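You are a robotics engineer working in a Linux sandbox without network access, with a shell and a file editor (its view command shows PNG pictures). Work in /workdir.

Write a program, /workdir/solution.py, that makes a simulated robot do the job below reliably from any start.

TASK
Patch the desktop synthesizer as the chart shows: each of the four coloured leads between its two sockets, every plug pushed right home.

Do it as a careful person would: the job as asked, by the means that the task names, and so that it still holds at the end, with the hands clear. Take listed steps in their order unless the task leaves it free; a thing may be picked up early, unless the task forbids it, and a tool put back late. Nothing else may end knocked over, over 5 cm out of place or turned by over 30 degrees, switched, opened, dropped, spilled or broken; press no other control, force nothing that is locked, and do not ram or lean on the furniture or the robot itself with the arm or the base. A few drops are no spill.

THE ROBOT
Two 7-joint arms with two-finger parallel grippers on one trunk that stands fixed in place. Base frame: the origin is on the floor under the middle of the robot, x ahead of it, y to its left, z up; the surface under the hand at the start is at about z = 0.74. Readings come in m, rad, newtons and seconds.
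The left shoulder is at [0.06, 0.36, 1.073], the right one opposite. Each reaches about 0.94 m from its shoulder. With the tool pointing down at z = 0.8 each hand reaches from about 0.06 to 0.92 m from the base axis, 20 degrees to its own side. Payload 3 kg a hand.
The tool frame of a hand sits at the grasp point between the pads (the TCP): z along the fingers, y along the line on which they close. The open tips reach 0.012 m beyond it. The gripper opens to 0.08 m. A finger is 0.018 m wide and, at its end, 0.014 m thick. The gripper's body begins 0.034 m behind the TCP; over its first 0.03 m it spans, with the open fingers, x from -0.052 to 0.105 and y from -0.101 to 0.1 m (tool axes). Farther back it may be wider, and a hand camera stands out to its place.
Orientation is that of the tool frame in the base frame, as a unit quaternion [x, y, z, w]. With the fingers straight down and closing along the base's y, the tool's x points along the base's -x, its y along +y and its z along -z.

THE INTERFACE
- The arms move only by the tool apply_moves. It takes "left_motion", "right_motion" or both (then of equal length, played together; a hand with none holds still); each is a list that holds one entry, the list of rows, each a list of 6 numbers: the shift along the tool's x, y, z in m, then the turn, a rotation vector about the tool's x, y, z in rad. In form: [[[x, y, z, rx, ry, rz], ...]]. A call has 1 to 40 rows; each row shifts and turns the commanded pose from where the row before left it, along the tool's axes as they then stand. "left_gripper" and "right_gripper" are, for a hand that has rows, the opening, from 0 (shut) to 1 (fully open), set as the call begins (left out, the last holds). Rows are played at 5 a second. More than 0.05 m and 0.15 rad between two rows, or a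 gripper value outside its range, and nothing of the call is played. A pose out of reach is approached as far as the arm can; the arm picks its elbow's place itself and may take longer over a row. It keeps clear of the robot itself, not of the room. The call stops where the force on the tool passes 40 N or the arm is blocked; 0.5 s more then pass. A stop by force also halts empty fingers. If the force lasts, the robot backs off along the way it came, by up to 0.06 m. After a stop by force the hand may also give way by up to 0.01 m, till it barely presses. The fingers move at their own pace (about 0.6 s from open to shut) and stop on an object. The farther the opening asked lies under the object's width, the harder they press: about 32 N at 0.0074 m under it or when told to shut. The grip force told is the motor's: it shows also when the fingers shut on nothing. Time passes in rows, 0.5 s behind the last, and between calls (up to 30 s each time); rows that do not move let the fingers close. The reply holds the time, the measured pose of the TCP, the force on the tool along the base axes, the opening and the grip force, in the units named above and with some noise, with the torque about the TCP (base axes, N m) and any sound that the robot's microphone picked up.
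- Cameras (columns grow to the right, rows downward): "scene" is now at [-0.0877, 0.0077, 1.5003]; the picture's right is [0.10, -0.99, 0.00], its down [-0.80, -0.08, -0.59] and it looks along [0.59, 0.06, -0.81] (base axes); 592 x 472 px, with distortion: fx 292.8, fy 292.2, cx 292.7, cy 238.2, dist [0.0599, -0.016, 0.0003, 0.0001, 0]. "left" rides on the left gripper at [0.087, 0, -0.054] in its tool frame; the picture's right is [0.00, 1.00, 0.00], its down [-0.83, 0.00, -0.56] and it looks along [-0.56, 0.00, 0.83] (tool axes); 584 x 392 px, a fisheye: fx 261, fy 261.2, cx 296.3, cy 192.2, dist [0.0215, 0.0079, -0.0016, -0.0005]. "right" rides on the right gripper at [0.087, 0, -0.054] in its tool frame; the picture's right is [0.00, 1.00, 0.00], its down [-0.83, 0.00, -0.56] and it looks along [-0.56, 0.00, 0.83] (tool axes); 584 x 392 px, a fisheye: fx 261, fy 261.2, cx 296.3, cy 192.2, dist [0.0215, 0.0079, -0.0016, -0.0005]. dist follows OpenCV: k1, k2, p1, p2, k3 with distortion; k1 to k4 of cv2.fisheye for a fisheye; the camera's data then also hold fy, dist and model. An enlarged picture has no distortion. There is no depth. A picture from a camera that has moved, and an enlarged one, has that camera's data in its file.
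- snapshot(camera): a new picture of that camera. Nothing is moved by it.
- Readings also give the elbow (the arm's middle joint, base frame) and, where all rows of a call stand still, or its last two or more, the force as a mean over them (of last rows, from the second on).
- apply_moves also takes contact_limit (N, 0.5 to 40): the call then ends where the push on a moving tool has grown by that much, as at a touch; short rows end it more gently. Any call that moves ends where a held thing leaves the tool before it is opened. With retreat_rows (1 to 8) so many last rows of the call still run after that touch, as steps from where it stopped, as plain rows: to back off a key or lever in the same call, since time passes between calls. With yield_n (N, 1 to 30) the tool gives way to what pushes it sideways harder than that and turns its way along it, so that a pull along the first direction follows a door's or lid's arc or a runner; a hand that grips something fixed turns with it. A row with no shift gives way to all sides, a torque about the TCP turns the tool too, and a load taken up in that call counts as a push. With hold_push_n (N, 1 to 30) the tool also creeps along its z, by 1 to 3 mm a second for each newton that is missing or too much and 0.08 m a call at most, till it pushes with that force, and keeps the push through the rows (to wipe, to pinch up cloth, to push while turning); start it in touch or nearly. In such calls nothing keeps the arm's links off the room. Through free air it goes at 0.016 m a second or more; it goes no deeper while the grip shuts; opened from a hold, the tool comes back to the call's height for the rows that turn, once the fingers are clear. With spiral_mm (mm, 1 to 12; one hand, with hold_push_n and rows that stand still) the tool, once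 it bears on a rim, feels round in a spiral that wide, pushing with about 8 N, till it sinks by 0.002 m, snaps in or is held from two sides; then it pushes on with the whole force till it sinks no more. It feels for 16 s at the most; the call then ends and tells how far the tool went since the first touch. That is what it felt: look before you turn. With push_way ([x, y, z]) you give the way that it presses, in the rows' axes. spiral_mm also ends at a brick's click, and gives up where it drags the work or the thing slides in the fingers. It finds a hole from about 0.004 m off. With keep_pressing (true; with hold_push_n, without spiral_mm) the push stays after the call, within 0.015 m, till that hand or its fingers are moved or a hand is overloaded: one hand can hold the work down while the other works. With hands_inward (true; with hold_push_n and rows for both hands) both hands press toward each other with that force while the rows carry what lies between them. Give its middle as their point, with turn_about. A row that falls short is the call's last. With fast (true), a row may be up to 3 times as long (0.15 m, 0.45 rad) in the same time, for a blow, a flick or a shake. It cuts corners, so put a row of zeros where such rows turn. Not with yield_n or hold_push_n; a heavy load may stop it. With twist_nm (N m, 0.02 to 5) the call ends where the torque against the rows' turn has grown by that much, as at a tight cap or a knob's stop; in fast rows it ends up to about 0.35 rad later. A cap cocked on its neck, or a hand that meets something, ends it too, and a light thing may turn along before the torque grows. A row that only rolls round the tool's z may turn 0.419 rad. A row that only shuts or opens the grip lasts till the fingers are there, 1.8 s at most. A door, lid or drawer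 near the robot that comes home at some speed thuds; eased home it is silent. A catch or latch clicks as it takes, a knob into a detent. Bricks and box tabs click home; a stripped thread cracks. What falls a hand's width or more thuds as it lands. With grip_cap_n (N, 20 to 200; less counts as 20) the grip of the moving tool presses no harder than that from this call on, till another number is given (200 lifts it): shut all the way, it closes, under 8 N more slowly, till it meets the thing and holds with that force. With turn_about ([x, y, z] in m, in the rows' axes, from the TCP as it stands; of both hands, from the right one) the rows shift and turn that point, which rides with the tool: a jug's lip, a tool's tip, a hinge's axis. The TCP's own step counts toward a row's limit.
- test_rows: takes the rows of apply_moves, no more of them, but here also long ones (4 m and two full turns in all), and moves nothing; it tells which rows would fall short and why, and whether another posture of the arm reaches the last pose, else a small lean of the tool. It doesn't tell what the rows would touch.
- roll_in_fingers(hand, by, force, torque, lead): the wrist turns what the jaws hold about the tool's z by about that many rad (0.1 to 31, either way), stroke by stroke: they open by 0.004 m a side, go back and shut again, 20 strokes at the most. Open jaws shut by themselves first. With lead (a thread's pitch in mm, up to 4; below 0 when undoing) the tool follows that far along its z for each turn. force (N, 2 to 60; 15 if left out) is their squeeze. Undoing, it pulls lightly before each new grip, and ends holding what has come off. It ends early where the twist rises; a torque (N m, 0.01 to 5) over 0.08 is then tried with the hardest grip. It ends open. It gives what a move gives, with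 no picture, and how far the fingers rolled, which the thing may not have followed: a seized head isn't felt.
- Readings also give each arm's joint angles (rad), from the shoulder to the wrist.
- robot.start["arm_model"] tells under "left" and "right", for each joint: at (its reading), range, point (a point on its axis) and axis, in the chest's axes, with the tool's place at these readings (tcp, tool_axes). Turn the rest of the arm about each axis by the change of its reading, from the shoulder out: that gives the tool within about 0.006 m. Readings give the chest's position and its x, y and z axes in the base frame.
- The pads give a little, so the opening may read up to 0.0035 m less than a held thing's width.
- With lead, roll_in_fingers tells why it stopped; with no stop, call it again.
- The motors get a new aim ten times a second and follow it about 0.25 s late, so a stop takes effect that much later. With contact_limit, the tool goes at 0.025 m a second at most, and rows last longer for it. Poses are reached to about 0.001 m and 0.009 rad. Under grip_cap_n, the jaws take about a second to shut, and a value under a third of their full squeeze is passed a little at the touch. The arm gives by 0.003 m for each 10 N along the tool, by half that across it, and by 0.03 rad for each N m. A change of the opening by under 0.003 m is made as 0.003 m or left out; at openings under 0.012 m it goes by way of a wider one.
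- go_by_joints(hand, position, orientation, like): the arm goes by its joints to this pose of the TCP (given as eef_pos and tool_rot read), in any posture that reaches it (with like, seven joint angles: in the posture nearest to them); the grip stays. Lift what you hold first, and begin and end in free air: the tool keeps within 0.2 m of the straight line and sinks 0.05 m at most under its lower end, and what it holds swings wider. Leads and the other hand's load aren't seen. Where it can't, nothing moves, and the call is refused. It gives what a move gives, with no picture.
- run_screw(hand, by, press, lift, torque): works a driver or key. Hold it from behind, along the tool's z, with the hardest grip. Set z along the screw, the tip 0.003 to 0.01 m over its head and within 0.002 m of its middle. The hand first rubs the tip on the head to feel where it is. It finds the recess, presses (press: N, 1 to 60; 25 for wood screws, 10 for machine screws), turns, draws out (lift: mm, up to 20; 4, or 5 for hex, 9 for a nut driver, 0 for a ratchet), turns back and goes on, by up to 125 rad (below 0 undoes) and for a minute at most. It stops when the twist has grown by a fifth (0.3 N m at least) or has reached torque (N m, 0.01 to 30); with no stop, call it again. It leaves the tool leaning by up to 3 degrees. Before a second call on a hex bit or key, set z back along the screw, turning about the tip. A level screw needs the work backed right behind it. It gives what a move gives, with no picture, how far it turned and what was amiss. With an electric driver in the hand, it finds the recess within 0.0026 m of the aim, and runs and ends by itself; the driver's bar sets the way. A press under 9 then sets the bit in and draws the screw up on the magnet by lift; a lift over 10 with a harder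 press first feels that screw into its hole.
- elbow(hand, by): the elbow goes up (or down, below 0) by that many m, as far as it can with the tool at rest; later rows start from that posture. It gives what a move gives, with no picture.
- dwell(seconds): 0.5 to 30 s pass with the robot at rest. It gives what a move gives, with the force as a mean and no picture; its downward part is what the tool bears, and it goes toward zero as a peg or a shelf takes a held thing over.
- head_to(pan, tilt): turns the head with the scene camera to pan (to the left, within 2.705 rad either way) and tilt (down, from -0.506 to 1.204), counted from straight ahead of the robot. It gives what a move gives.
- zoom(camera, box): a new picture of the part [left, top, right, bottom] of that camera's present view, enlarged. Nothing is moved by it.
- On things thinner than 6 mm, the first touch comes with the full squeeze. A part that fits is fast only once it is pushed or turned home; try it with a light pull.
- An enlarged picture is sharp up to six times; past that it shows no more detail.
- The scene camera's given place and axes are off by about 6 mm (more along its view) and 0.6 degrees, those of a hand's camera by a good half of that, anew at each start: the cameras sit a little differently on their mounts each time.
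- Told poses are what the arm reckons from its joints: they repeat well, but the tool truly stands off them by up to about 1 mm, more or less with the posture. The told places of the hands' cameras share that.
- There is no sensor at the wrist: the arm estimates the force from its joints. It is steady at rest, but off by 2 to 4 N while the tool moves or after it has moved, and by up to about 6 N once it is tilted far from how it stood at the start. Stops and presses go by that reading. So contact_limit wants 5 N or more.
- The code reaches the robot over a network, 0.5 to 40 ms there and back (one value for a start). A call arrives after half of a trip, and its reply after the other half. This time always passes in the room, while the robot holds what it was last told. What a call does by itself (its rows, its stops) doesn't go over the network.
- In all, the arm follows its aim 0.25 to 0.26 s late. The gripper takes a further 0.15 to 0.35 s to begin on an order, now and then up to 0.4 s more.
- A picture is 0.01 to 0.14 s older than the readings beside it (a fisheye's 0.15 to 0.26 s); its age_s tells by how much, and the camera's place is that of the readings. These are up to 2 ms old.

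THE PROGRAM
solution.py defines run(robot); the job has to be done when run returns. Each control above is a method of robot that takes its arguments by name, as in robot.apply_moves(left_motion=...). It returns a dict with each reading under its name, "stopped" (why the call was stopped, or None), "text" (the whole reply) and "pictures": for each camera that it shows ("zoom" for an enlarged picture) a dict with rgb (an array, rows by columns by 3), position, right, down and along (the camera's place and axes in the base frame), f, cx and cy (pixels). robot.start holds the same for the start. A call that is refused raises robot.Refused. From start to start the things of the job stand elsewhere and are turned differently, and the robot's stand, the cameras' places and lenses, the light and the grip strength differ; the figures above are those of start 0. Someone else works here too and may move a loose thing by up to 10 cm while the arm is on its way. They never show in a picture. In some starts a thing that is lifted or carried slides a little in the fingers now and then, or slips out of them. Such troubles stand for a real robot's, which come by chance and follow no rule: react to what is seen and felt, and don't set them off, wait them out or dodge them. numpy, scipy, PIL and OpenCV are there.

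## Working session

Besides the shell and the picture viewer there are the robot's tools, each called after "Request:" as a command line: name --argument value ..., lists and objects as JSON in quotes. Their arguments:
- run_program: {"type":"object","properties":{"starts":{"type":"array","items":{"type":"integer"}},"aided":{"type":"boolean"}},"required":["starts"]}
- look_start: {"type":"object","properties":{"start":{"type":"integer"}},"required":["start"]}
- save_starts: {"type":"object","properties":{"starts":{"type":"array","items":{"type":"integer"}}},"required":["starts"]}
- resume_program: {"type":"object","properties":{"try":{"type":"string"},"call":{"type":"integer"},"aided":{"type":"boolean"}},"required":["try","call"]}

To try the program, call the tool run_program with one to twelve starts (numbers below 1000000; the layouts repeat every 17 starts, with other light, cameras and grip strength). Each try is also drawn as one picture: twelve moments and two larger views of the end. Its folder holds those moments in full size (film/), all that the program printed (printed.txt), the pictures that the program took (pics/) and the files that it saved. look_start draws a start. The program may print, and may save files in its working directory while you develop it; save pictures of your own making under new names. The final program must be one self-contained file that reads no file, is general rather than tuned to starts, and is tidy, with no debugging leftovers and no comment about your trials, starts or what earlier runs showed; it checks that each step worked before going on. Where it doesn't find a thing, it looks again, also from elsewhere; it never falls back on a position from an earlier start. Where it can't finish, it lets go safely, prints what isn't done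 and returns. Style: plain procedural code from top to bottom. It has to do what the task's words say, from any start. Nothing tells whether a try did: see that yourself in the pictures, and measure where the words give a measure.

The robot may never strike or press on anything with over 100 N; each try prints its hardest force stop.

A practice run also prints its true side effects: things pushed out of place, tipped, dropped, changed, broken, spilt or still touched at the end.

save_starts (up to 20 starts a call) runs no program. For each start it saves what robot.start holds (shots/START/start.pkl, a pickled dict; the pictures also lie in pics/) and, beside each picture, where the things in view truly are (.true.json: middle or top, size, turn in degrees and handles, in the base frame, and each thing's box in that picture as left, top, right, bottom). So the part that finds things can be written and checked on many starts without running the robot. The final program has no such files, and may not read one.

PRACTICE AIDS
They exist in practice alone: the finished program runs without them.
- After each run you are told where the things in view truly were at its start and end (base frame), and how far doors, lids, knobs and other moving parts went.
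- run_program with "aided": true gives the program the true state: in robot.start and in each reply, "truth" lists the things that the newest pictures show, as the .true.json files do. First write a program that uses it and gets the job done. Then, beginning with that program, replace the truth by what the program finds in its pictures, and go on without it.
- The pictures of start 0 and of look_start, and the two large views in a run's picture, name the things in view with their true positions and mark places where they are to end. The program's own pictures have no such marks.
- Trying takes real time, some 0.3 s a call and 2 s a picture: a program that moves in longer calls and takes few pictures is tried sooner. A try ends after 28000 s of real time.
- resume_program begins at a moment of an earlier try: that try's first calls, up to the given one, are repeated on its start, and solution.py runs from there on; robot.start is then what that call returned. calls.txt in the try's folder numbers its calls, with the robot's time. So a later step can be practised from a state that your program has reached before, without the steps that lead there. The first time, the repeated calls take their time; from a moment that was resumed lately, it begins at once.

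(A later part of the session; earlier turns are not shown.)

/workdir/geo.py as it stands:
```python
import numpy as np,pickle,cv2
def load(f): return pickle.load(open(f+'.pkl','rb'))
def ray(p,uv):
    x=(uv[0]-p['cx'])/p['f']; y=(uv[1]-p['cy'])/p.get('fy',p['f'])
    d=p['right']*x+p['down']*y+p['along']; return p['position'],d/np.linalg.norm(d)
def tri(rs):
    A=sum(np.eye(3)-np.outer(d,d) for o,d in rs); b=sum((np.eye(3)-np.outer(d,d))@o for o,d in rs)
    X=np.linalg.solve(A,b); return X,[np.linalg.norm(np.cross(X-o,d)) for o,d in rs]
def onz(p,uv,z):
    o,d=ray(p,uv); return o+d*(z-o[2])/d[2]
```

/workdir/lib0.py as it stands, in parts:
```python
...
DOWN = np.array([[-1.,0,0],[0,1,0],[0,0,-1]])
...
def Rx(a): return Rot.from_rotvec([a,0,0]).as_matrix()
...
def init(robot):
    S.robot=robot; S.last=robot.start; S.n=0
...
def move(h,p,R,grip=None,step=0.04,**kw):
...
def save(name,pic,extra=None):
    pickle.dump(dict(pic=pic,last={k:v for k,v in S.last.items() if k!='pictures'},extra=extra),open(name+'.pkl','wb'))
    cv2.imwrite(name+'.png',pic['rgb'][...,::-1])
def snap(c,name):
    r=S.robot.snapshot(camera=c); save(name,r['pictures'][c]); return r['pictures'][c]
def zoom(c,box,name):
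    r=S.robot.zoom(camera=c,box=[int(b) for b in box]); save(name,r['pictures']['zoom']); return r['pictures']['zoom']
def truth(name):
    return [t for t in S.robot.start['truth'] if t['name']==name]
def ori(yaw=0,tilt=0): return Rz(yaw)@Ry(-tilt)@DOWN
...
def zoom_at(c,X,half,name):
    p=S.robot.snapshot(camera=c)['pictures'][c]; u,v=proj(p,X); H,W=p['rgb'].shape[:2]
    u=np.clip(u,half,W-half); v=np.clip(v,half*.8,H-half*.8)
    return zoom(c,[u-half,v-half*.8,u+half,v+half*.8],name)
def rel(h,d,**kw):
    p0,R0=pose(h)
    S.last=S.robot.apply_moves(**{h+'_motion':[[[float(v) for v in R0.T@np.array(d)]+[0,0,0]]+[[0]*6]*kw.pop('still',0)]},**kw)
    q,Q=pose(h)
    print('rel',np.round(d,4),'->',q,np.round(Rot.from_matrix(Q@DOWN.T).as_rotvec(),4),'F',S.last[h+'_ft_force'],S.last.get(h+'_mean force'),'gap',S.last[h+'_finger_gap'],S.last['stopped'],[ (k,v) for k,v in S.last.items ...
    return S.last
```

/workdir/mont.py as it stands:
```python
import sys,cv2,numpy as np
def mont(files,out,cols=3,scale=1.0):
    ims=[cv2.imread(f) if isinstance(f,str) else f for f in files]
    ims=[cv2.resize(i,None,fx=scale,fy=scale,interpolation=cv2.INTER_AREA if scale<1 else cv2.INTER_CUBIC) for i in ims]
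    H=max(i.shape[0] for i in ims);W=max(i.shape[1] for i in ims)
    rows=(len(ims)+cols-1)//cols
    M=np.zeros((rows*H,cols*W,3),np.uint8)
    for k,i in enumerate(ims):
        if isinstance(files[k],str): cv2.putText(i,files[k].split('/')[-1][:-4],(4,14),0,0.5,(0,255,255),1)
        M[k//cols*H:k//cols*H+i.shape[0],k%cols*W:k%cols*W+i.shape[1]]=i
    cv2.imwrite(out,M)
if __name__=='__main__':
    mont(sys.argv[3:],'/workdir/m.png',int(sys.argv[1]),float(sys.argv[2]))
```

View /workdir/m.png

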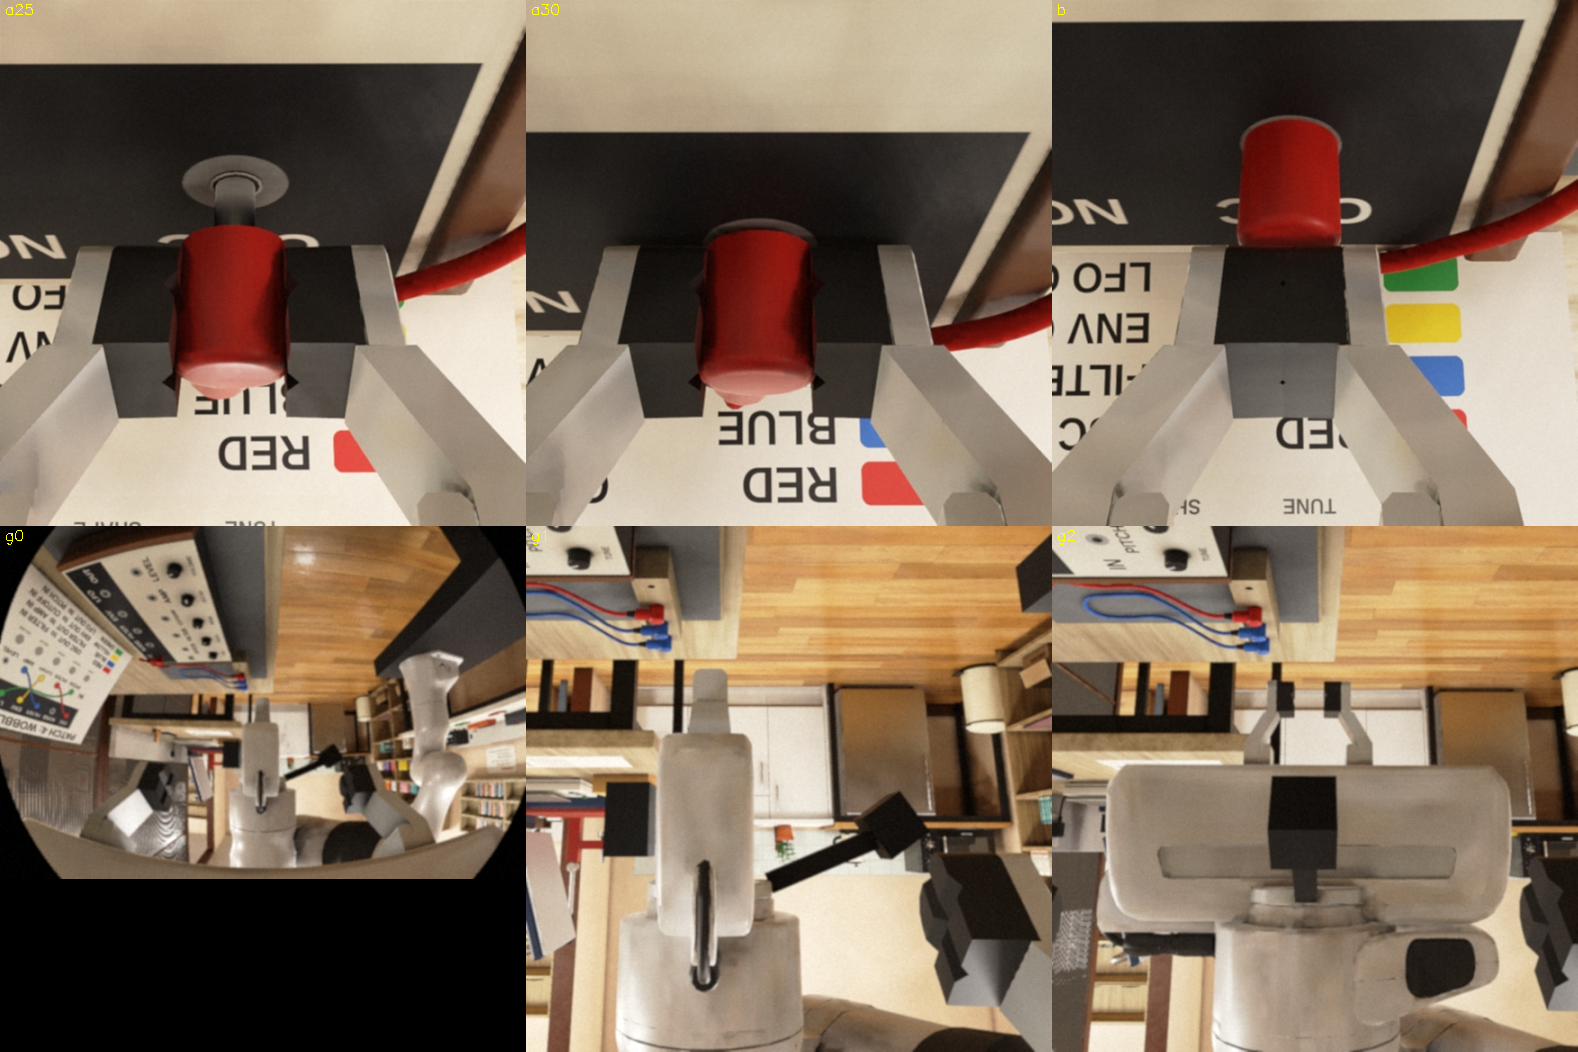

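```bash
cd /workdir; cat lib0.py > solution.py; cat >> solution.py <<'E'
def run(robot):
    init(robot)
    X,Y,_=truth('desktop synthesizer')[0]['centre']
    t=[t for t in truth('yellow angled plug') if t['centre'][2]<0.77][0]; print(t, truth('yellow angled lead'))
    P=np.array(t['centre'])
    move('left',[0.55,0.35,1.05],DOWN)
    move('right',[P[0]+0.07,P[1],0.9],DOWN)
    zoom_at('right',P+[0.03,0,0],90,'a0')
    move('right',[P[0]+0.0,P[1]+0.05,0.9],ori(1.57,0))
    zoom_at('right',P+[0.03,0,0],90,'a1')
    C=np.array([0.55,0.0,1.0])
    for al in (0.35,0.0):
        ph=np.pi/4+al/2
        RB=Rx(-ph)@DOWN; RA=ori(1.57,ph)
        a=RB[:,2]
        move('left',C-0.12*a,RB,grip=0.4)
        move('right',C+0.027*a-0.005*RA[:,2],RA,grip=0.08)
        for d in (0.08,0.05,0.03,0.015,0.0):
            r=move('left',C-d*a,RB,contact_limit=8)
            print([l for l in r['text'].split('\n') if not l.startswith(('left_','right_','chest','head','time'))])
        zoom_at('scene',C,80,f'h{al}'); snap('left',f'hl{al}')
        move('left',C-0.12*a,RB,grip=0.4)
E
```

```text
(no output)
```

Request:
run_program --starts '[8]' --aided true

```text
start 8: the program ran to its end; ended at 29 s after 29 calls; force stops 0; side effects: none; picture: runs/008_start8/film.png
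truly, at the start (base frame, m): red angled lead middle [0.734, 0.288, 0.766]; red angled plug middle [0.622, 0.31, 0.779], turned -89.0 degrees; red angled plug middle [0.623, 0.262, 0.779], turned -89.0 degrees; blue angled lead middle [0.732, 0.384, 0.766]; blue angled plug middle [0.621, 0.406, 0.779], turned -89.0 degrees; blue angled plug middle [0.622, 0.358, 0.779], turned -89.0 degrees; yellow angled lead middle [0.741, -0.216, 0.76]; yellow angled plug middle [0.638, -0.171, 0.759], turned 94.0 degrees; yellow angled plug middle [0.633, -0.236, 0.779], turned -89.0 degrees; green angled lead middle [0.745, -0.306, 0.766]; green angled plug middle [0.634, -0.284, 0.779], turned -89.0 degrees; green angled plug middle [0.635, -0.332, 0.779], turned -89.0 degrees; desktop synthesizer middle [0.726, 0.039, 0.782], turned -89.0 degrees; patching board middle [0.716, 0.038, 0.762], turned -89.0 degrees
truly, at the end (base frame, m): red angled lead middle [0.734, 0.288, 0.766]; red angled plug middle [0.622, 0.31, 0.779], turned -89.0 degrees; red angled plug middle [0.623, 0.262, 0.779], turned -89.0 degrees; blue angled lead middle [0.732, 0.384, 0.766]; blue angled plug middle [0.621, 0.406, 0.779], turned -89.0 degrees; blue angled plug middle [0.622, 0.358, 0.779], turned -89.0 degrees; yellow angled lead middle [0.741, -0.216, 0.76]; yellow angled plug middle [0.638, -0.171, 0.759], turned 94.0 degrees; yellow angled plug middle [0.633, -0.236, 0.779], turned -89.0 degrees; green angled lead middle [0.745, -0.306, 0.766]; green angled plug middle [0.634, -0.284, 0.779], turned -89.0 degrees; green angled plug middle [0.635, -0.332, 0.779], turned -89.0 degrees; desktop synthesizer middle [0.726, 0.039, 0.782], turned -89.0 degrees; patching board middle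 [0.716, 0.038, 0.762], turned -89.0 degrees
ap 0.0056 None []
move left [0.55   0.0656 1.0459] -> [0.5498 0.0652 1.0453] rot err [ 0.002 -0.005 -0.002] F [3.6, -2.0, 0.1] gap 0.0318 None []
["left joints allow a turn about the tool's z of: [3.142, -2.443]"]
move left [0.55   0.041  1.0287] -> [0.5502 0.0412 1.0289] rot err [0.    0.002 0.004] F [-0.3, -4.7, 0.6] gap 0.0318 None []
["left joints allow a turn about the tool's z of: [2.967, -2.443]"]
move left [0.55   0.0246 1.0172] -> [0.5505 0.0255 1.0172] rot err [0.    0.002 0.004] F [1.3, -5.4, 0.7] gap 0.0318 None []
["left joints allow a turn about the tool's z of: [2.967, -2.443]"]
move left [0.55   0.0123 1.0086] -> [0.5499 0.0111 1.0087] rot err [ 0.     0.002 -0.005] F [2.2, -6.4, 1.3] gap 0.0318 None []
["left joints allow a turn about the tool's z of: [2.967, -2.618]"]
move left [0.55 0.   1.  ] -> [5.4990e-01 9.0000e-04 1.0004e+00] rot err [ 0.    -0.007  0.004] F [1.4, -5.8, -0.6] gap 0.0318 None []
["left joints allow a turn about the tool's z of: [2.967, -2.618]"]
move left [0.55   0.0983 1.0688] -> [0.55   0.0975 1.0683] rot err [0.002 0.004 0.003] F [0.5, -6.4, -1.5] gap 0.0318 None []
move left [0.55   0.0849 1.0849] -> [0.5511 0.0861 1.0849] rot err [-0.003  0.001 -0.003] F [2.1, -2.7, 0.3] gap 0.0318 None []
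move right [ 0.55   -0.0226  0.9844] -> [ 0.5502 -0.0234  0.9841] rot err [ 0.005  0.001 -0.001] F [0.0, 1.4, 1.1] gap 0.0056 None []
move left [0.55   0.0566 1.0566] -> [0.5497 0.0566 1.057 ] rot err [ 0.001  0.004 -0.006] F [1.6, -4.3, 0.9] gap 0.0318 None []
["left joints allow a turn about the tool's z of: [3.316, -2.269]"]
move left [0.55   0.0354 1.0354] -> [0.5497 0.035  1.0354] rot err [ 0.004 -0.005  0.004] F [2.4, -3.9, 1.0] gap 0.0318 None []
["left joints allow a turn about the tool's z of: [3.316, -2.269]"]
move left [0.55   0.0212 1.0212] -> [0.55   0.0212 1.0214] rot err [-0.005  0.003  0.001] F [1.3, -4.0, 1.5] gap 0.0318 None []
["left joints allow a turn about the tool's z of: [3.316, -2.269]"]
move left [0.55   0.0106 1.0106] -> [0.5497 0.0108 1.0105] rot err [ 0.004 -0.006  0.002] F [0.4, -2.4, 0.3] gap 0.0318 None []
["left joints allow a turn about the tool's z of: [3.316, -2.269]"]
move left [0.55 0.   1.  ] -> [5.506e-01 4.000e-04 9.999e-01] rot err [-0.002  0.001 -0.003] F [2.4, -3.8, 0.9] gap 0.0318 None []
["left joints allow a turn about the tool's z of: [3.316, -2.269]"]
move left [0.55   0.0849 1.0849] -> [0.5503 0.0851 1.0847] rot err [-0.002  0.001 -0.003] F [2.2, -4.9, -0.5] gap 0.0318 None []
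```

```bash
cd /workdir/runs/008_start8; head -1 printed.txt; python3 /workdir/mont.py 3 0.9 a0.png a1.png h0.35.png hl0.35.png h0.0.png hl0.0.png
```

```text
{'name': 'yellow angled plug', 'centre': [0.638, -0.171, 0.759], 'size': [0.016, 0.039, 0.048], 'yaw': 94.0, 'tilt': 90, 'foot_top_z': [0.751, 0.768]} [{'name': 'yellow angled lead', 'centre': [0.741, -0.216, 0.76], 'corners': [[0.65, -0.236, 0.795], [0.819, -0.228, 0.753], [0.809, -0.182, 0.753], [0.658, -0.185, 0.76]], 'top_z': 0.796}]
```

View /workdir/m.png

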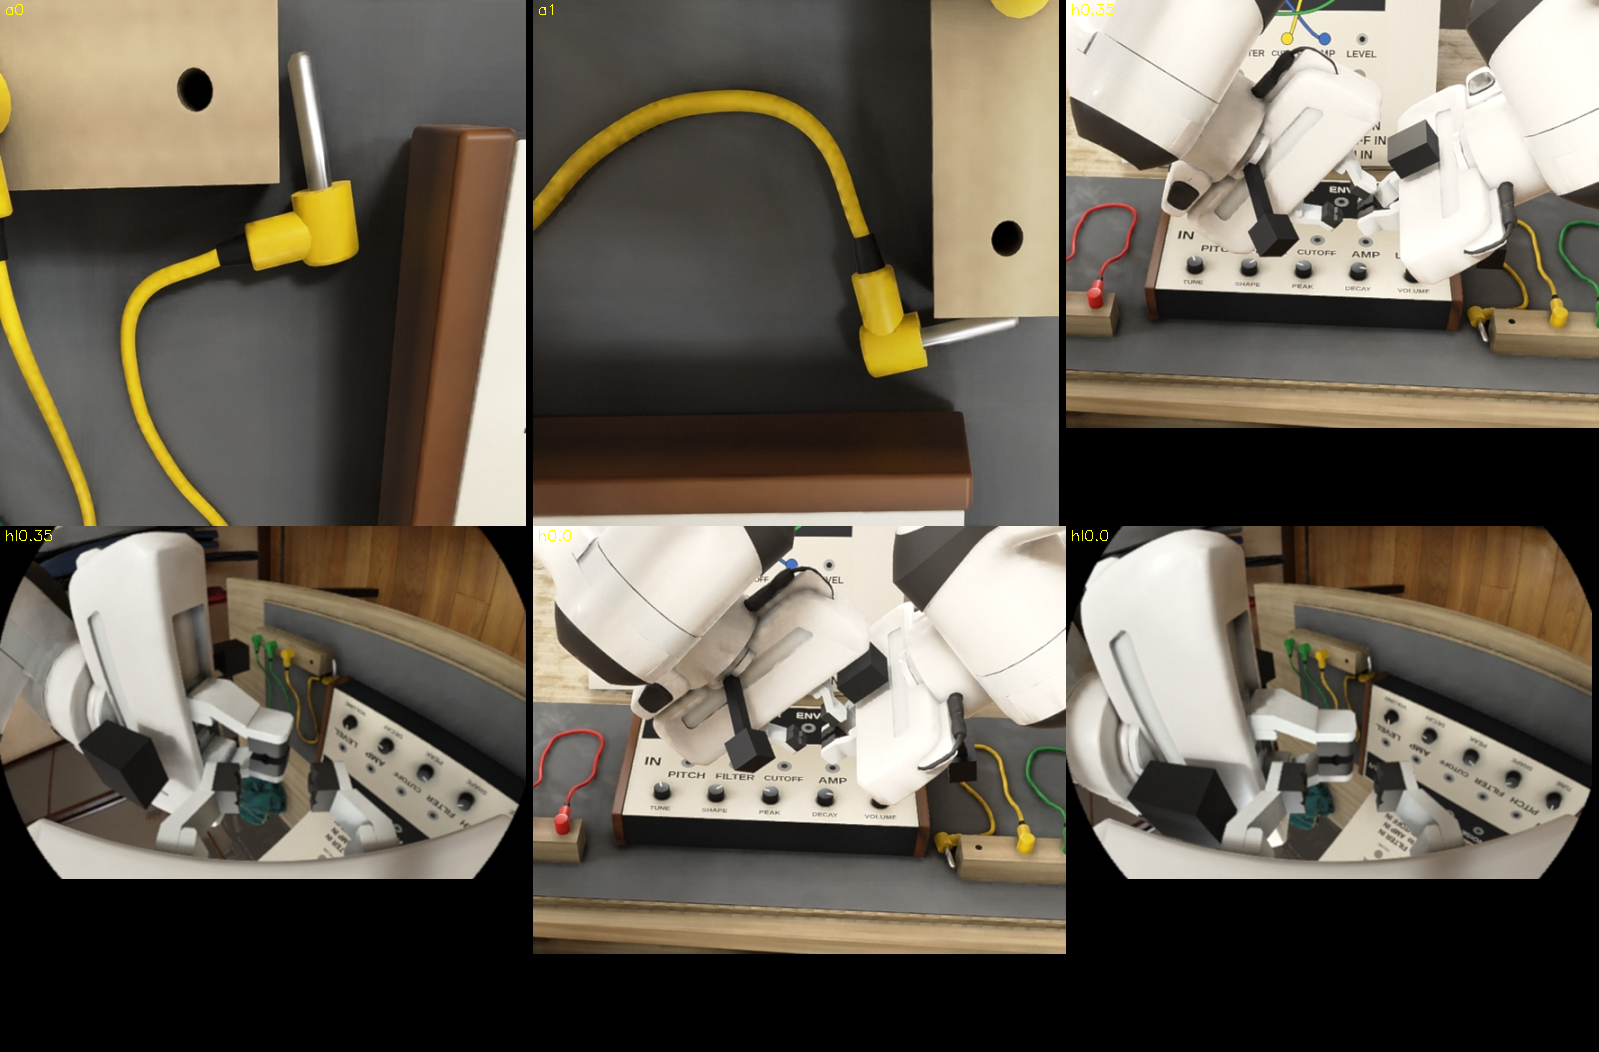

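```bash
cd /workdir; python3 - <<'E'
from geo import *
np.set_printoptions(precision=4,suppress=True)
a=load('runs/008_start8/a0')['pic'];b=load('runs/008_start8/a1')['pic']
for u,v in [((218,260),(862,235)),((248,248),(873,268)),((300,54),(1016,321))]:
    print(tri([ray(a,np.array(u)/.9),ray(b,(np.array(v)-[533,0])/.9)]))
for u in [(180,273),(140,295),(128,340),(135,400),(165,460)]: print(onz(a,np.array(u)/.9,0.754))
E
cat lib0.py > solution.py; cat >> solution.py <<'E'
def run(robot):
    init(robot)
    move('left',[0.55,0.3,1.05],DOWN)
    R=Rx(0.22)@ori(0.0,-0.1)
    P=np.array([0.690,-0.218,0.7655])
    move('right',P+[0,0,0.1],R,grip=0.3)
    move('right',P+[0,0,0.01],R,contact_limit=6)
    zoom('right',[200,170,400,390],'a0')
    r=move('right',P+[0,0,-0.004],R,step=0.003,contact_limit=6)
    zoom('right',[200,170,400,390],'a1')
    rel('right',[0,0,0.001],right_gripper=0,still=4)
    zoom('right',[200,170,400,390],'a2')
    move('right',P+[0,0,0.15],R)
    move('right',[0.62,-0.15,0.95],DOWN)
    for i in range(4):
        z=robot.zoom(camera='right',box=[170,100,430,360]); save(f'b{i}',z['pictures']['zoom']); print(z['time'],[t for t in z['truth'] if t['name']=='yellow angled plug'])
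        robot.dwell(seconds=0.7)
    move('left',[0.60,0.05,0.95],ori(-1.57,0.7))
    zoom_at('left',[0.62,-0.15,0.91],60,'c0')
    zoom_at('scene',[0.62,-0.15,0.88],50,'c1')
E
```

```text
(array([ 0.6609, -0.1871,  0.7325]), [np.float64(0.002346472038110219), np.float64(0.002346472038110148)])
(array([ 0.6579, -0.1772,  0.7297]), [np.float64(0.002223659572816944), np.float64(0.002223659572817089)])
(array([ 0.608 , -0.1613,  0.7297]), [np.float64(0.0015790332301561414), np.float64(0.0015790332301560386)])
[ 0.6626 -0.1959  0.754 ]
[ 0.6688 -0.2086  0.754 ]
[ 0.6824 -0.2139  0.754 ]
[ 0.7024 -0.2141  0.754 ]
[ 0.7248 -0.2062  0.754 ]
```

Request:
run_program --starts '[8]' --aided true

```text
start 8: the program crashed; ended at 14 s after 11 calls; force stops 0; side effects: none; picture: runs/009_start8/film.png
truly, at the start (base frame, m): red angled lead middle [0.734, 0.288, 0.766]; red angled plug middle [0.622, 0.31, 0.779], turned -89.0 degrees; red angled plug middle [0.623, 0.262, 0.779], turned -89.0 degrees; blue angled lead middle [0.732, 0.384, 0.766]; blue angled plug middle [0.621, 0.406, 0.779], turned -89.0 degrees; blue angled plug middle [0.622, 0.358, 0.779], turned -89.0 degrees; yellow angled lead middle [0.741, -0.216, 0.76]; yellow angled plug middle [0.638, -0.171, 0.759], turned 94.0 degrees; yellow angled plug middle [0.633, -0.236, 0.779], turned -89.0 degrees; green angled lead middle [0.745, -0.306, 0.766]; green angled plug middle [0.634, -0.284, 0.779], turned -89.0 degrees; green angled plug middle [0.635, -0.332, 0.779], turned -89.0 degrees; desktop synthesizer middle [0.726, 0.039, 0.782], turned -89.0 degrees; patching board middle [0.716, 0.038, 0.762], turned -89.0 degrees
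truly, at the end (base frame, m): red angled lead middle [0.734, 0.288, 0.766]; red angled plug middle [0.622, 0.31, 0.779], turned -89.0 degrees; red angled plug middle [0.623, 0.262, 0.779], turned -89.0 degrees; blue angled lead middle [0.732, 0.384, 0.766]; blue angled plug middle [0.621, 0.406, 0.779], turned -89.0 degrees; blue angled plug middle [0.622, 0.358, 0.779], turned -89.0 degrees; yellow angled lead middle [0.739, -0.218, 0.759]; yellow angled plug middle [0.638, -0.171, 0.759], turned 91.0 degrees; yellow angled plug middle [0.632, -0.233, 0.779], turned -78.0 degrees; green angled lead middle [0.745, -0.306, 0.766]; green angled plug middle [0.634, -0.284, 0.779], turned -89.0 degrees; green angled plug middle [0.635, -0.332, 0.779], turned -89.0 degrees; desktop synthesizer middle [0.726, 0.039, 0.782], turned -89.0 degrees; patching board middle [0.716, 0.038, 0.762], turned -89.0 degrees
move left [0.55 0.3  1.05] -> [0.5493 0.3007 1.0495] rot err [-0.002 -0.002 -0.002] F [0.4, -2.9, 0.3] gap 0.0799 None []
move right [ 0.69   -0.218   0.8655] -> [ 0.6899 -0.2181  0.8658] rot err [ 0.003  0.003 -0.001] F [-1.0, 0.8, 1.3] gap 0.0237 None []
move right [ 0.69   -0.218   0.7755] -> [ 0.6898 -0.218   0.7793] rot err [-0.001  0.003 -0.001] F [0.1, 0.5, 2.4] gap 0.0237 stopped in row 3 (right hand): the force on the tool changed by as much as was asked; the commanded pose now lies on the row's line, as far along as the tool got []
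move right [ 0.69   -0.218   0.7615] -> [ 0.6916 -0.2175  0.7745] rot err [-0.003  0.003 -0.003] F [-0.8, 0.2, 2.8] gap 0.0237 stopped in row 5 (right hand): the force on the tool changed by as much as was asked; the commanded pose now lies on the row's line, as far along as the tool got []
rel [0.    0.    0.001] -> [ 0.6904 -0.218   0.7742] [0.2185 0.0922 0.01  ] F [0.3, 0.6, 1.7] [0.42, 0.22, 1.7] gap 0.0 None []
move right [ 0.69   -0.218   0.9155] -> [ 0.6906 -0.2178  0.9151] rot err [-0.001  0.002  0.003] F [0.2, -0.9, -1.1] gap 0.0 None []
move right [ 0.62 -0.15  0.95] -> [ 0.62   -0.151   0.9503] rot err [ 0.002  0.002 -0.002] F [0.1, -0.6, 0.4] gap 0.0 None []
Traceback (most recent call last):
  File "solution.py", line 74, in run
    z=robot.zoom(camera='right',box=[170,100,430,360]); save(f'b{i}',z['pictures']['zoom']); print(z['time'],[t for t in z['truth'] if t['name']=='yellow angled plug'])
                                                                                                   ~^^^^^^^^
KeyError: 'time'
```

```bash
cd /workdir/runs/009_start8; python3 /workdir/mont.py 3 0.9 a0.png a1.png a2.png
```

```text
(no output)
```

View /workdir/m.png

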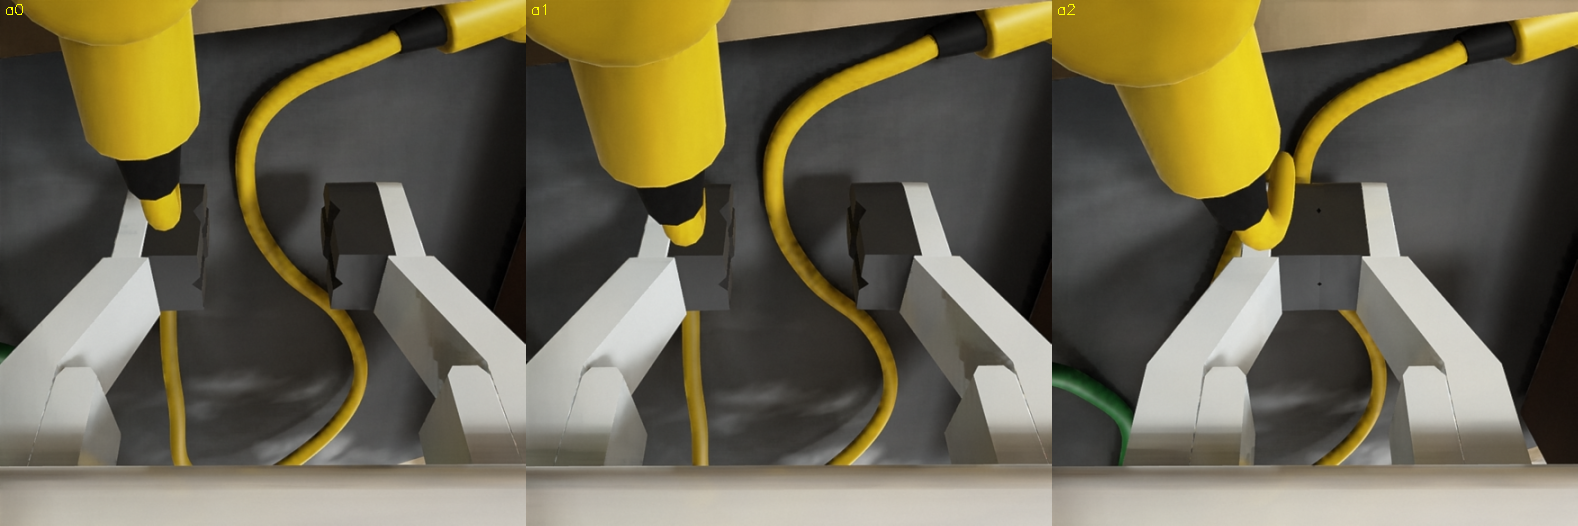

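```bash
cd /workdir; cat lib0.py > solution.py; cat >> solution.py <<'E'
def run(robot):
    init(robot)
    R=Rx(0.22)@ori(0.0,-0.1)
    P=np.array([0.690,-0.218,0.7655])
    for i in range(6):
        r=rel('right',[0,0,-0.003],still=2)
        if r['right_ft_force'][2]>6: break
    zoom('right',[200,170,400,390],'a1')
    rel('right',[0,0,0.001],right_gripper=0,still=4)
    zoom('right',[200,170,400,390],'a2')
    move('right',P+[0,0,0.15],R)
    move('right',[0.62,-0.15,0.95],DOWN)
    for i in range(4):
        z=robot.zoom(camera='right',box=[170,100,430,360]); save(f'b{i}',z['pictures']['zoom']); print([t for t in z['truth'] if t['name']=='yellow angled plug'][0])
        robot.dwell(seconds=0.7)
    move('left',[0.60,0.05,0.95],ori(-1.57,0.7))
    zoom_at('left',[0.62,-0.15,0.91],60,'c0')
    zoom_at('scene',[0.62,-0.15,0.88],50,'c1')
E
cat runs/009_start8/calls.txt
```

```text
1 1.1 s apply_moves
2 3.0 s apply_moves
3 7.4 s apply_moves
4 7.4 s zoom
5 9.0 s apply_moves
6 9.0 s zoom
7 10.5 s apply_moves
8 10.5 s zoom
9 11.9 s apply_moves
10 13.7 s apply_moves
11 13.7 s zoom
```

Request:
resume_program --try "009_start8" --call 4 --aided true

```text
start 8: the program ran to its end; ended at 23 s after 21 calls; force stops 0; side effects: none; picture: runs/010_start8/film.png
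truly, at the start (base frame, m): red angled lead middle [0.734, 0.288, 0.766]; red angled plug middle [0.622, 0.31, 0.779], turned -89.0 degrees; red angled plug middle [0.623, 0.262, 0.779], turned -89.0 degrees; blue angled lead middle [0.732, 0.384, 0.766]; blue angled plug middle [0.621, 0.406, 0.779], turned -89.0 degrees; blue angled plug middle [0.622, 0.358, 0.779], turned -89.0 degrees; yellow angled lead middle [0.741, -0.216, 0.76]; yellow angled plug middle [0.638, -0.171, 0.759], turned 94.0 degrees; yellow angled plug middle [0.633, -0.236, 0.779], turned -89.0 degrees; green angled lead middle [0.745, -0.306, 0.766]; green angled plug middle [0.634, -0.284, 0.779], turned -89.0 degrees; green angled plug middle [0.635, -0.332, 0.779], turned -89.0 degrees; desktop synthesizer middle [0.726, 0.039, 0.782], turned -89.0 degrees; patching board middle [0.716, 0.038, 0.762], turned -89.0 degrees
truly, at the end (base frame, m): red angled lead middle [0.734, 0.288, 0.766]; red angled plug middle [0.622, 0.31, 0.779], turned -89.0 degrees; red angled plug middle [0.623, 0.262, 0.779], turned -89.0 degrees; blue angled lead middle [0.732, 0.384, 0.766]; blue angled plug middle [0.621, 0.406, 0.779], turned -89.0 degrees; blue angled plug middle [0.622, 0.358, 0.779], turned -89.0 degrees; yellow angled lead middle [0.738, -0.221, 0.76]; yellow angled plug middle [0.638, -0.171, 0.759], turned 92.0 degrees; yellow angled plug middle [0.632, -0.234, 0.779], turned -79.0 degrees; green angled lead middle [0.745, -0.306, 0.766]; green angled plug middle [0.634, -0.284, 0.779], turned -89.0 degrees; green angled plug middle [0.635, -0.332, 0.779], turned -89.0 degrees; desktop synthesizer middle [0.726, 0.039, 0.782], turned -89.0 degrees; patching board middle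 [0.716, 0.038, 0.762], turned -89.0 degrees; patch chart middle [1.019, 0.093, 0.872], turned -87.0 degrees
rel [ 0.     0.    -0.003] -> [ 0.69   -0.2181  0.7775] [0.2185 0.1022 0.008 ] F [-0.6, 0.1, 3.9] [-0.68, 0.24, 3.98] gap 0.0237 None []
rel [ 0.     0.    -0.003] -> [ 0.6907 -0.2182  0.775 ] [0.2185 0.1022 0.008 ] F [-1.1, -0.2, 4.3] [-1.19, 0.0, 4.77] gap 0.0237 None []
rel [ 0.     0.    -0.003] -> [ 0.6911 -0.2181  0.773 ] [0.2165 0.1022 0.008 ] F [-2.5, -1.3, 6.3] [-2.44, -1.11, 6.49] gap 0.0237 None []
rel [0.    0.    0.001] -> [ 0.6905 -0.2182  0.772 ] [0.2165 0.1022 0.008 ] F [0.5, 0.9, 2.6] [-0.67, -0.3, 3.95] gap 0.0 None []
move right [ 0.69   -0.218   0.9155] -> [ 0.6889 -0.2179  0.9151] rot err [-0.003 -0.004  0.007] F [0.2, 0.2, -1.4] gap 0.0 None []
move right [ 0.62 -0.15  0.95] -> [ 0.6202 -0.1501  0.9507] rot err [ 0.004 -0.006 -0.004] F [0.6, 0.2, 0.3] gap 0.0 None []
{'name': 'yellow angled plug', 'centre': [0.638, -0.171, 0.759], 'size': [0.016, 0.039, 0.048], 'yaw': 92.0, 'tilt': 90, 'foot_top_z': [0.751, 0.768]}
{'name': 'yellow angled plug', 'centre': [0.638, -0.171, 0.759], 'size': [0.016, 0.039, 0.048], 'yaw': 92.0, 'tilt': 90, 'foot_top_z': [0.751, 0.768]}
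{'name': 'yellow angled plug', 'centre': [0.638, -0.171, 0.759], 'size': [0.016, 0.039, 0.048], 'yaw': 92.0, 'tilt': 90, 'foot_top_z': [0.751, 0.768]}
{'name': 'yellow angled plug', 'centre': [0.638, -0.171, 0.759], 'size': [0.016, 0.039, 0.048], 'yaw': 92.0, 'tilt': 90, 'foot_top_z': [0.751, 0.768]}
move left [0.6  0.05 0.95] -> [0.6003 0.0495 0.95  ] rot err [ 0.005  0.002 -0.004] F [1.1, -4.7, 1.4] gap 0.0799 None []
```

```bash
cd /workdir; cat lib0.py > solution.py; cat >> solution.py <<'E'
def run(robot):
    init(robot)
    R=Rx(0.25)@ori(0.3,-0.1)
    P=np.array([0.722,-0.206,0.7655])
    move('right',P+[0,0,0.1],R,grip=0.2)
    move('right',P+[0,0,0.01],R)
    for i in range(8):
        r=rel('right',[0,0,-0.002],still=2)
        if r['right_ft_force'][2]>5: break
    zoom('right',[200,170,400,390],'a1')
    rel('right',[0,0,0.001],right_gripper=0,still=4)
    zoom('right',[200,170,400,390],'a2')
    move('right',P+[-0.05,0,0.18],R)
    move('right',[0.62,-0.15,0.97],DOWN)
    for i in range(4):
        z=robot.zoom(camera='right',box=[170,60,430,320]); save(f'b{i}',z['pictures']['zoom']); print([t for t in z['truth'] if t['name']=='yellow angled plug'][0])
        robot.dwell(seconds=0.7)
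    move('left',[0.60,0.05,0.95],ori(-1.57,0.7))
    zoom_at('left',[0.62,-0.15,0.91],80,'c0')
    zoom_at('scene',[0.62,-0.15,0.88],50,'c1')
E
```

```text
(no output)
```

Request:
resume_program --try "009_start8" --call 2 --aided true

```text
start 8: the program ran to its end; ended at 22 s after 24 calls; force stops 0; side effects: none; picture: runs/011_start8/film.png
truly, at the start (base frame, m): red angled lead middle [0.734, 0.288, 0.766]; red angled plug middle [0.622, 0.31, 0.779], turned -89.0 degrees; red angled plug middle [0.623, 0.262, 0.779], turned -89.0 degrees; blue angled lead middle [0.732, 0.384, 0.766]; blue angled plug middle [0.621, 0.406, 0.779], turned -89.0 degrees; blue angled plug middle [0.622, 0.358, 0.779], turned -89.0 degrees; yellow angled lead middle [0.741, -0.216, 0.76]; yellow angled plug middle [0.638, -0.171, 0.759], turned 94.0 degrees; yellow angled plug middle [0.633, -0.236, 0.779], turned -89.0 degrees; green angled lead middle [0.745, -0.306, 0.766]; green angled plug middle [0.634, -0.284, 0.779], turned -89.0 degrees; green angled plug middle [0.635, -0.332, 0.779], turned -89.0 degrees; desktop synthesizer middle [0.726, 0.039, 0.782], turned -89.0 degrees; patching board middle [0.716, 0.038, 0.762], turned -89.0 degrees
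truly, at the end (base frame, m): red angled lead middle [0.734, 0.288, 0.766]; red angled plug middle [0.622, 0.31, 0.779], turned -89.0 degrees; red angled plug middle [0.623, 0.262, 0.779], turned -89.0 degrees; blue angled lead middle [0.732, 0.384, 0.766]; blue angled plug middle [0.621, 0.406, 0.779], turned -89.0 degrees; blue angled plug middle [0.622, 0.358, 0.779], turned -89.0 degrees; yellow angled lead middle [0.74, -0.215, 0.76]; yellow angled plug middle [0.637, -0.17, 0.759], turned 95.0 degrees; yellow angled plug middle [0.633, -0.236, 0.779], turned -89.0 degrees; green angled lead middle [0.745, -0.306, 0.766]; green angled plug middle [0.634, -0.284, 0.779], turned -89.0 degrees; green angled plug middle [0.635, -0.332, 0.779], turned -89.0 degrees; desktop synthesizer middle [0.726, 0.039, 0.782], turned -89.0 degrees; patching board middle [0.716, 0.038, 0.762], turned -89.0 degrees; patch chart middle [1.019, 0.093, 0.872], turned -87.0 degrees
move right [ 0.722  -0.206   0.8655] -> [ 0.7217 -0.206   0.8654] rot err [ 0.001 -0.001  0.001] F [0.0, -0.5, -0.3] gap 0.0159 None []
move right [ 0.722  -0.206   0.7755] -> [ 0.7231 -0.2053  0.7755] rot err [ 0.001 -0.001 -0.001] F [-0.6, -0.3, -0.7] gap 0.0159 None []
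rel [ 0.     0.    -0.002] -> [ 0.7226 -0.2055  0.7736] [0.2335 0.0604 0.3079] F [0.3, 0.0, -0.1] [0.23, -0.01, -0.25] gap 0.0159 None []
rel [ 0.     0.    -0.002] -> [ 0.7228 -0.2055  0.7707] [0.2335 0.0604 0.3079] F [0.2, 0.9, 0.8] [-0.11, 0.75, 0.74] gap 0.0159 None []
rel [ 0.     0.    -0.002] -> [ 0.7227 -0.2057  0.7695] [0.2335 0.0604 0.3079] F [-0.8, -0.5, 1.7] [-0.66, -0.39, 1.62] gap 0.0159 None []
rel [ 0.     0.    -0.002] -> [ 0.7228 -0.2057  0.7686] [0.2335 0.0604 0.3079] F [-1.7, -0.1, 5.7] [-1.62, -0.09, 5.63] gap 0.0155 None []
rel [0.    0.    0.001] -> [ 0.7227 -0.206   0.7681] [0.2335 0.0604 0.3079] F [0.4, 0.5, 2.7] [0.19, 0.51, 2.96] gap 0.0 None []
move right [ 0.672  -0.206   0.9455] -> [ 0.6712 -0.206   0.9455] rot err [-0.001 -0.002  0.006] F [-0.8, 1.0, 1.1] gap 0.0 None []
move right [ 0.62 -0.15  0.97] -> [ 0.6204 -0.1506  0.97  ] rot err [-0.006 -0.004 -0.004] F [1.4, -0.3, 1.0] gap 0.0 None []
{'name': 'yellow angled plug', 'centre': [0.637, -0.17, 0.759], 'size': [0.016, 0.039, 0.048], 'yaw': 95.0, 'tilt': 90, 'foot_top_z': [0.751, 0.768]}
{'name': 'yellow angled plug', 'centre': [0.637, -0.17, 0.759], 'size': [0.016, 0.039, 0.048], 'yaw': 95.0, 'tilt': 90, 'foot_top_z': [0.751, 0.768]}
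{'name': 'yellow angled plug', 'centre': [0.637, -0.17, 0.759], 'size': [0.016, 0.039, 0.048], 'yaw': 95.0, 'tilt': 90, 'foot_top_z': [0.751, 0.768]}
{'name': 'yellow angled plug', 'centre': [0.637, -0.17, 0.759], 'size': [0.016, 0.039, 0.048], 'yaw': 95.0, 'tilt': 90, 'foot_top_z': [0.751, 0.768]}
move left [0.6  0.05 0.95] -> [0.5996 0.0505 0.9503] rot err [-0.     0.    -0.004] F [0.6, -3.4, 1.5] gap 0.0799 None []
```

```bash
cd /workdir/runs/011_start8; python3 /workdir/mont.py 3 0.8 a1.png a2.png b0.png b3.png c0.png c1.png
```

```text
(no output)
```

View /workdir/m.png

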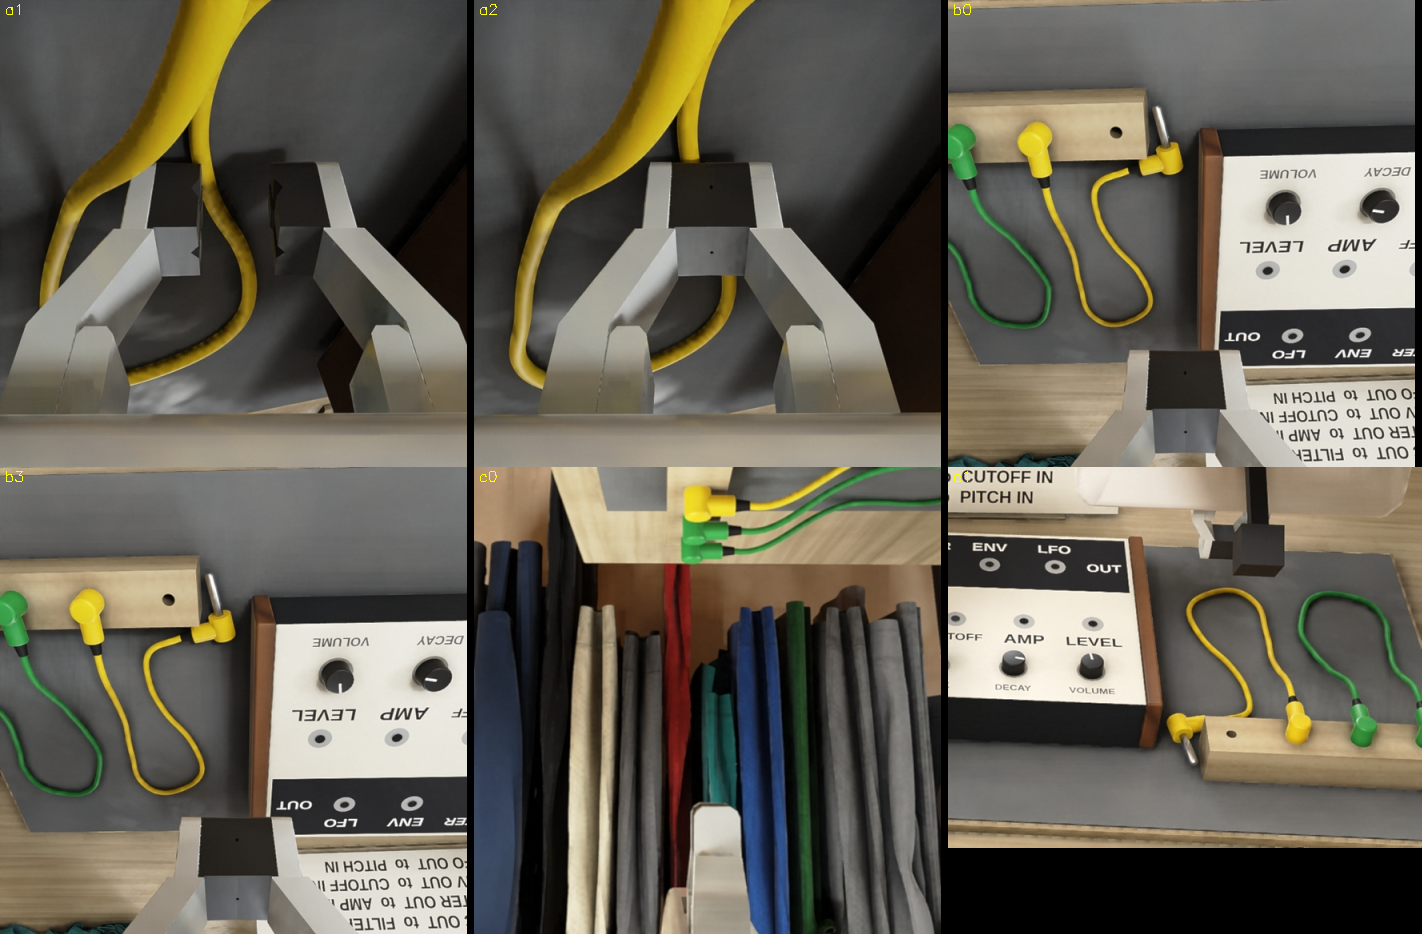

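```bash
cd /workdir; python3 - <<'E'
from geo import *
np.set_printoptions(precision=4,suppress=True)
a=load('runs/011_start8/b0')['pic']
for u in [(1090,312),(1102,323),(1118,325),(1135,320),(1148,308),(1150,293)]: print(onz(a,(np.array(u)-[948,0])/.8,0.753))
E
cat lib0.py > solution.py; cat >> solution.py <<'E'
def run(robot):
    init(robot)
    R=ori(1.57,0)
    P=np.array([0.815,-0.205,0.7635])
    move('right',P+[0,0,0.1],R,grip=0.35)
    move('right',P+[0,0,0.008],R)
    for i in range(8):
        r=rel('right',[0,0,-0.002],still=2)
        if r['right_ft_force'][2]>5: break
    zoom('right',[200,170,400,390],'a1')
    rel('right',[0,0,0.001],right_gripper=0,still=4)
    zoom('right',[200,170,400,390],'a2')
    move('right',[0.72,-0.2,0.95],R)
    move('right',[0.62,-0.15,1.05],DOWN)
    for i in range(8):
        z=robot.zoom(camera='right',box=[170,30,430,290]); save(f'b{i}',z['pictures']['zoom']); print([t for t in z['truth'] if t['name']=='yellow angled plug'][0])
        robot.dwell(seconds=0.7)
    move('left',[0.60,0.05,0.95],ori(-1.57,0.7))
    zoom_at('left',[0.62,-0.15,0.88],80,'c0')
    zoom_at('scene',[0.62,-0.15,0.88],50,'c1')
E
```

```text
[ 0.8047 -0.2326  0.753 ]
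[ 0.8197 -0.2227  0.753 ]
[ 0.8225 -0.2073  0.753 ]
[ 0.8155 -0.1901  0.753 ]
[ 0.7993 -0.1768  0.753 ]
[ 0.7802 -0.1742  0.753 ]
```

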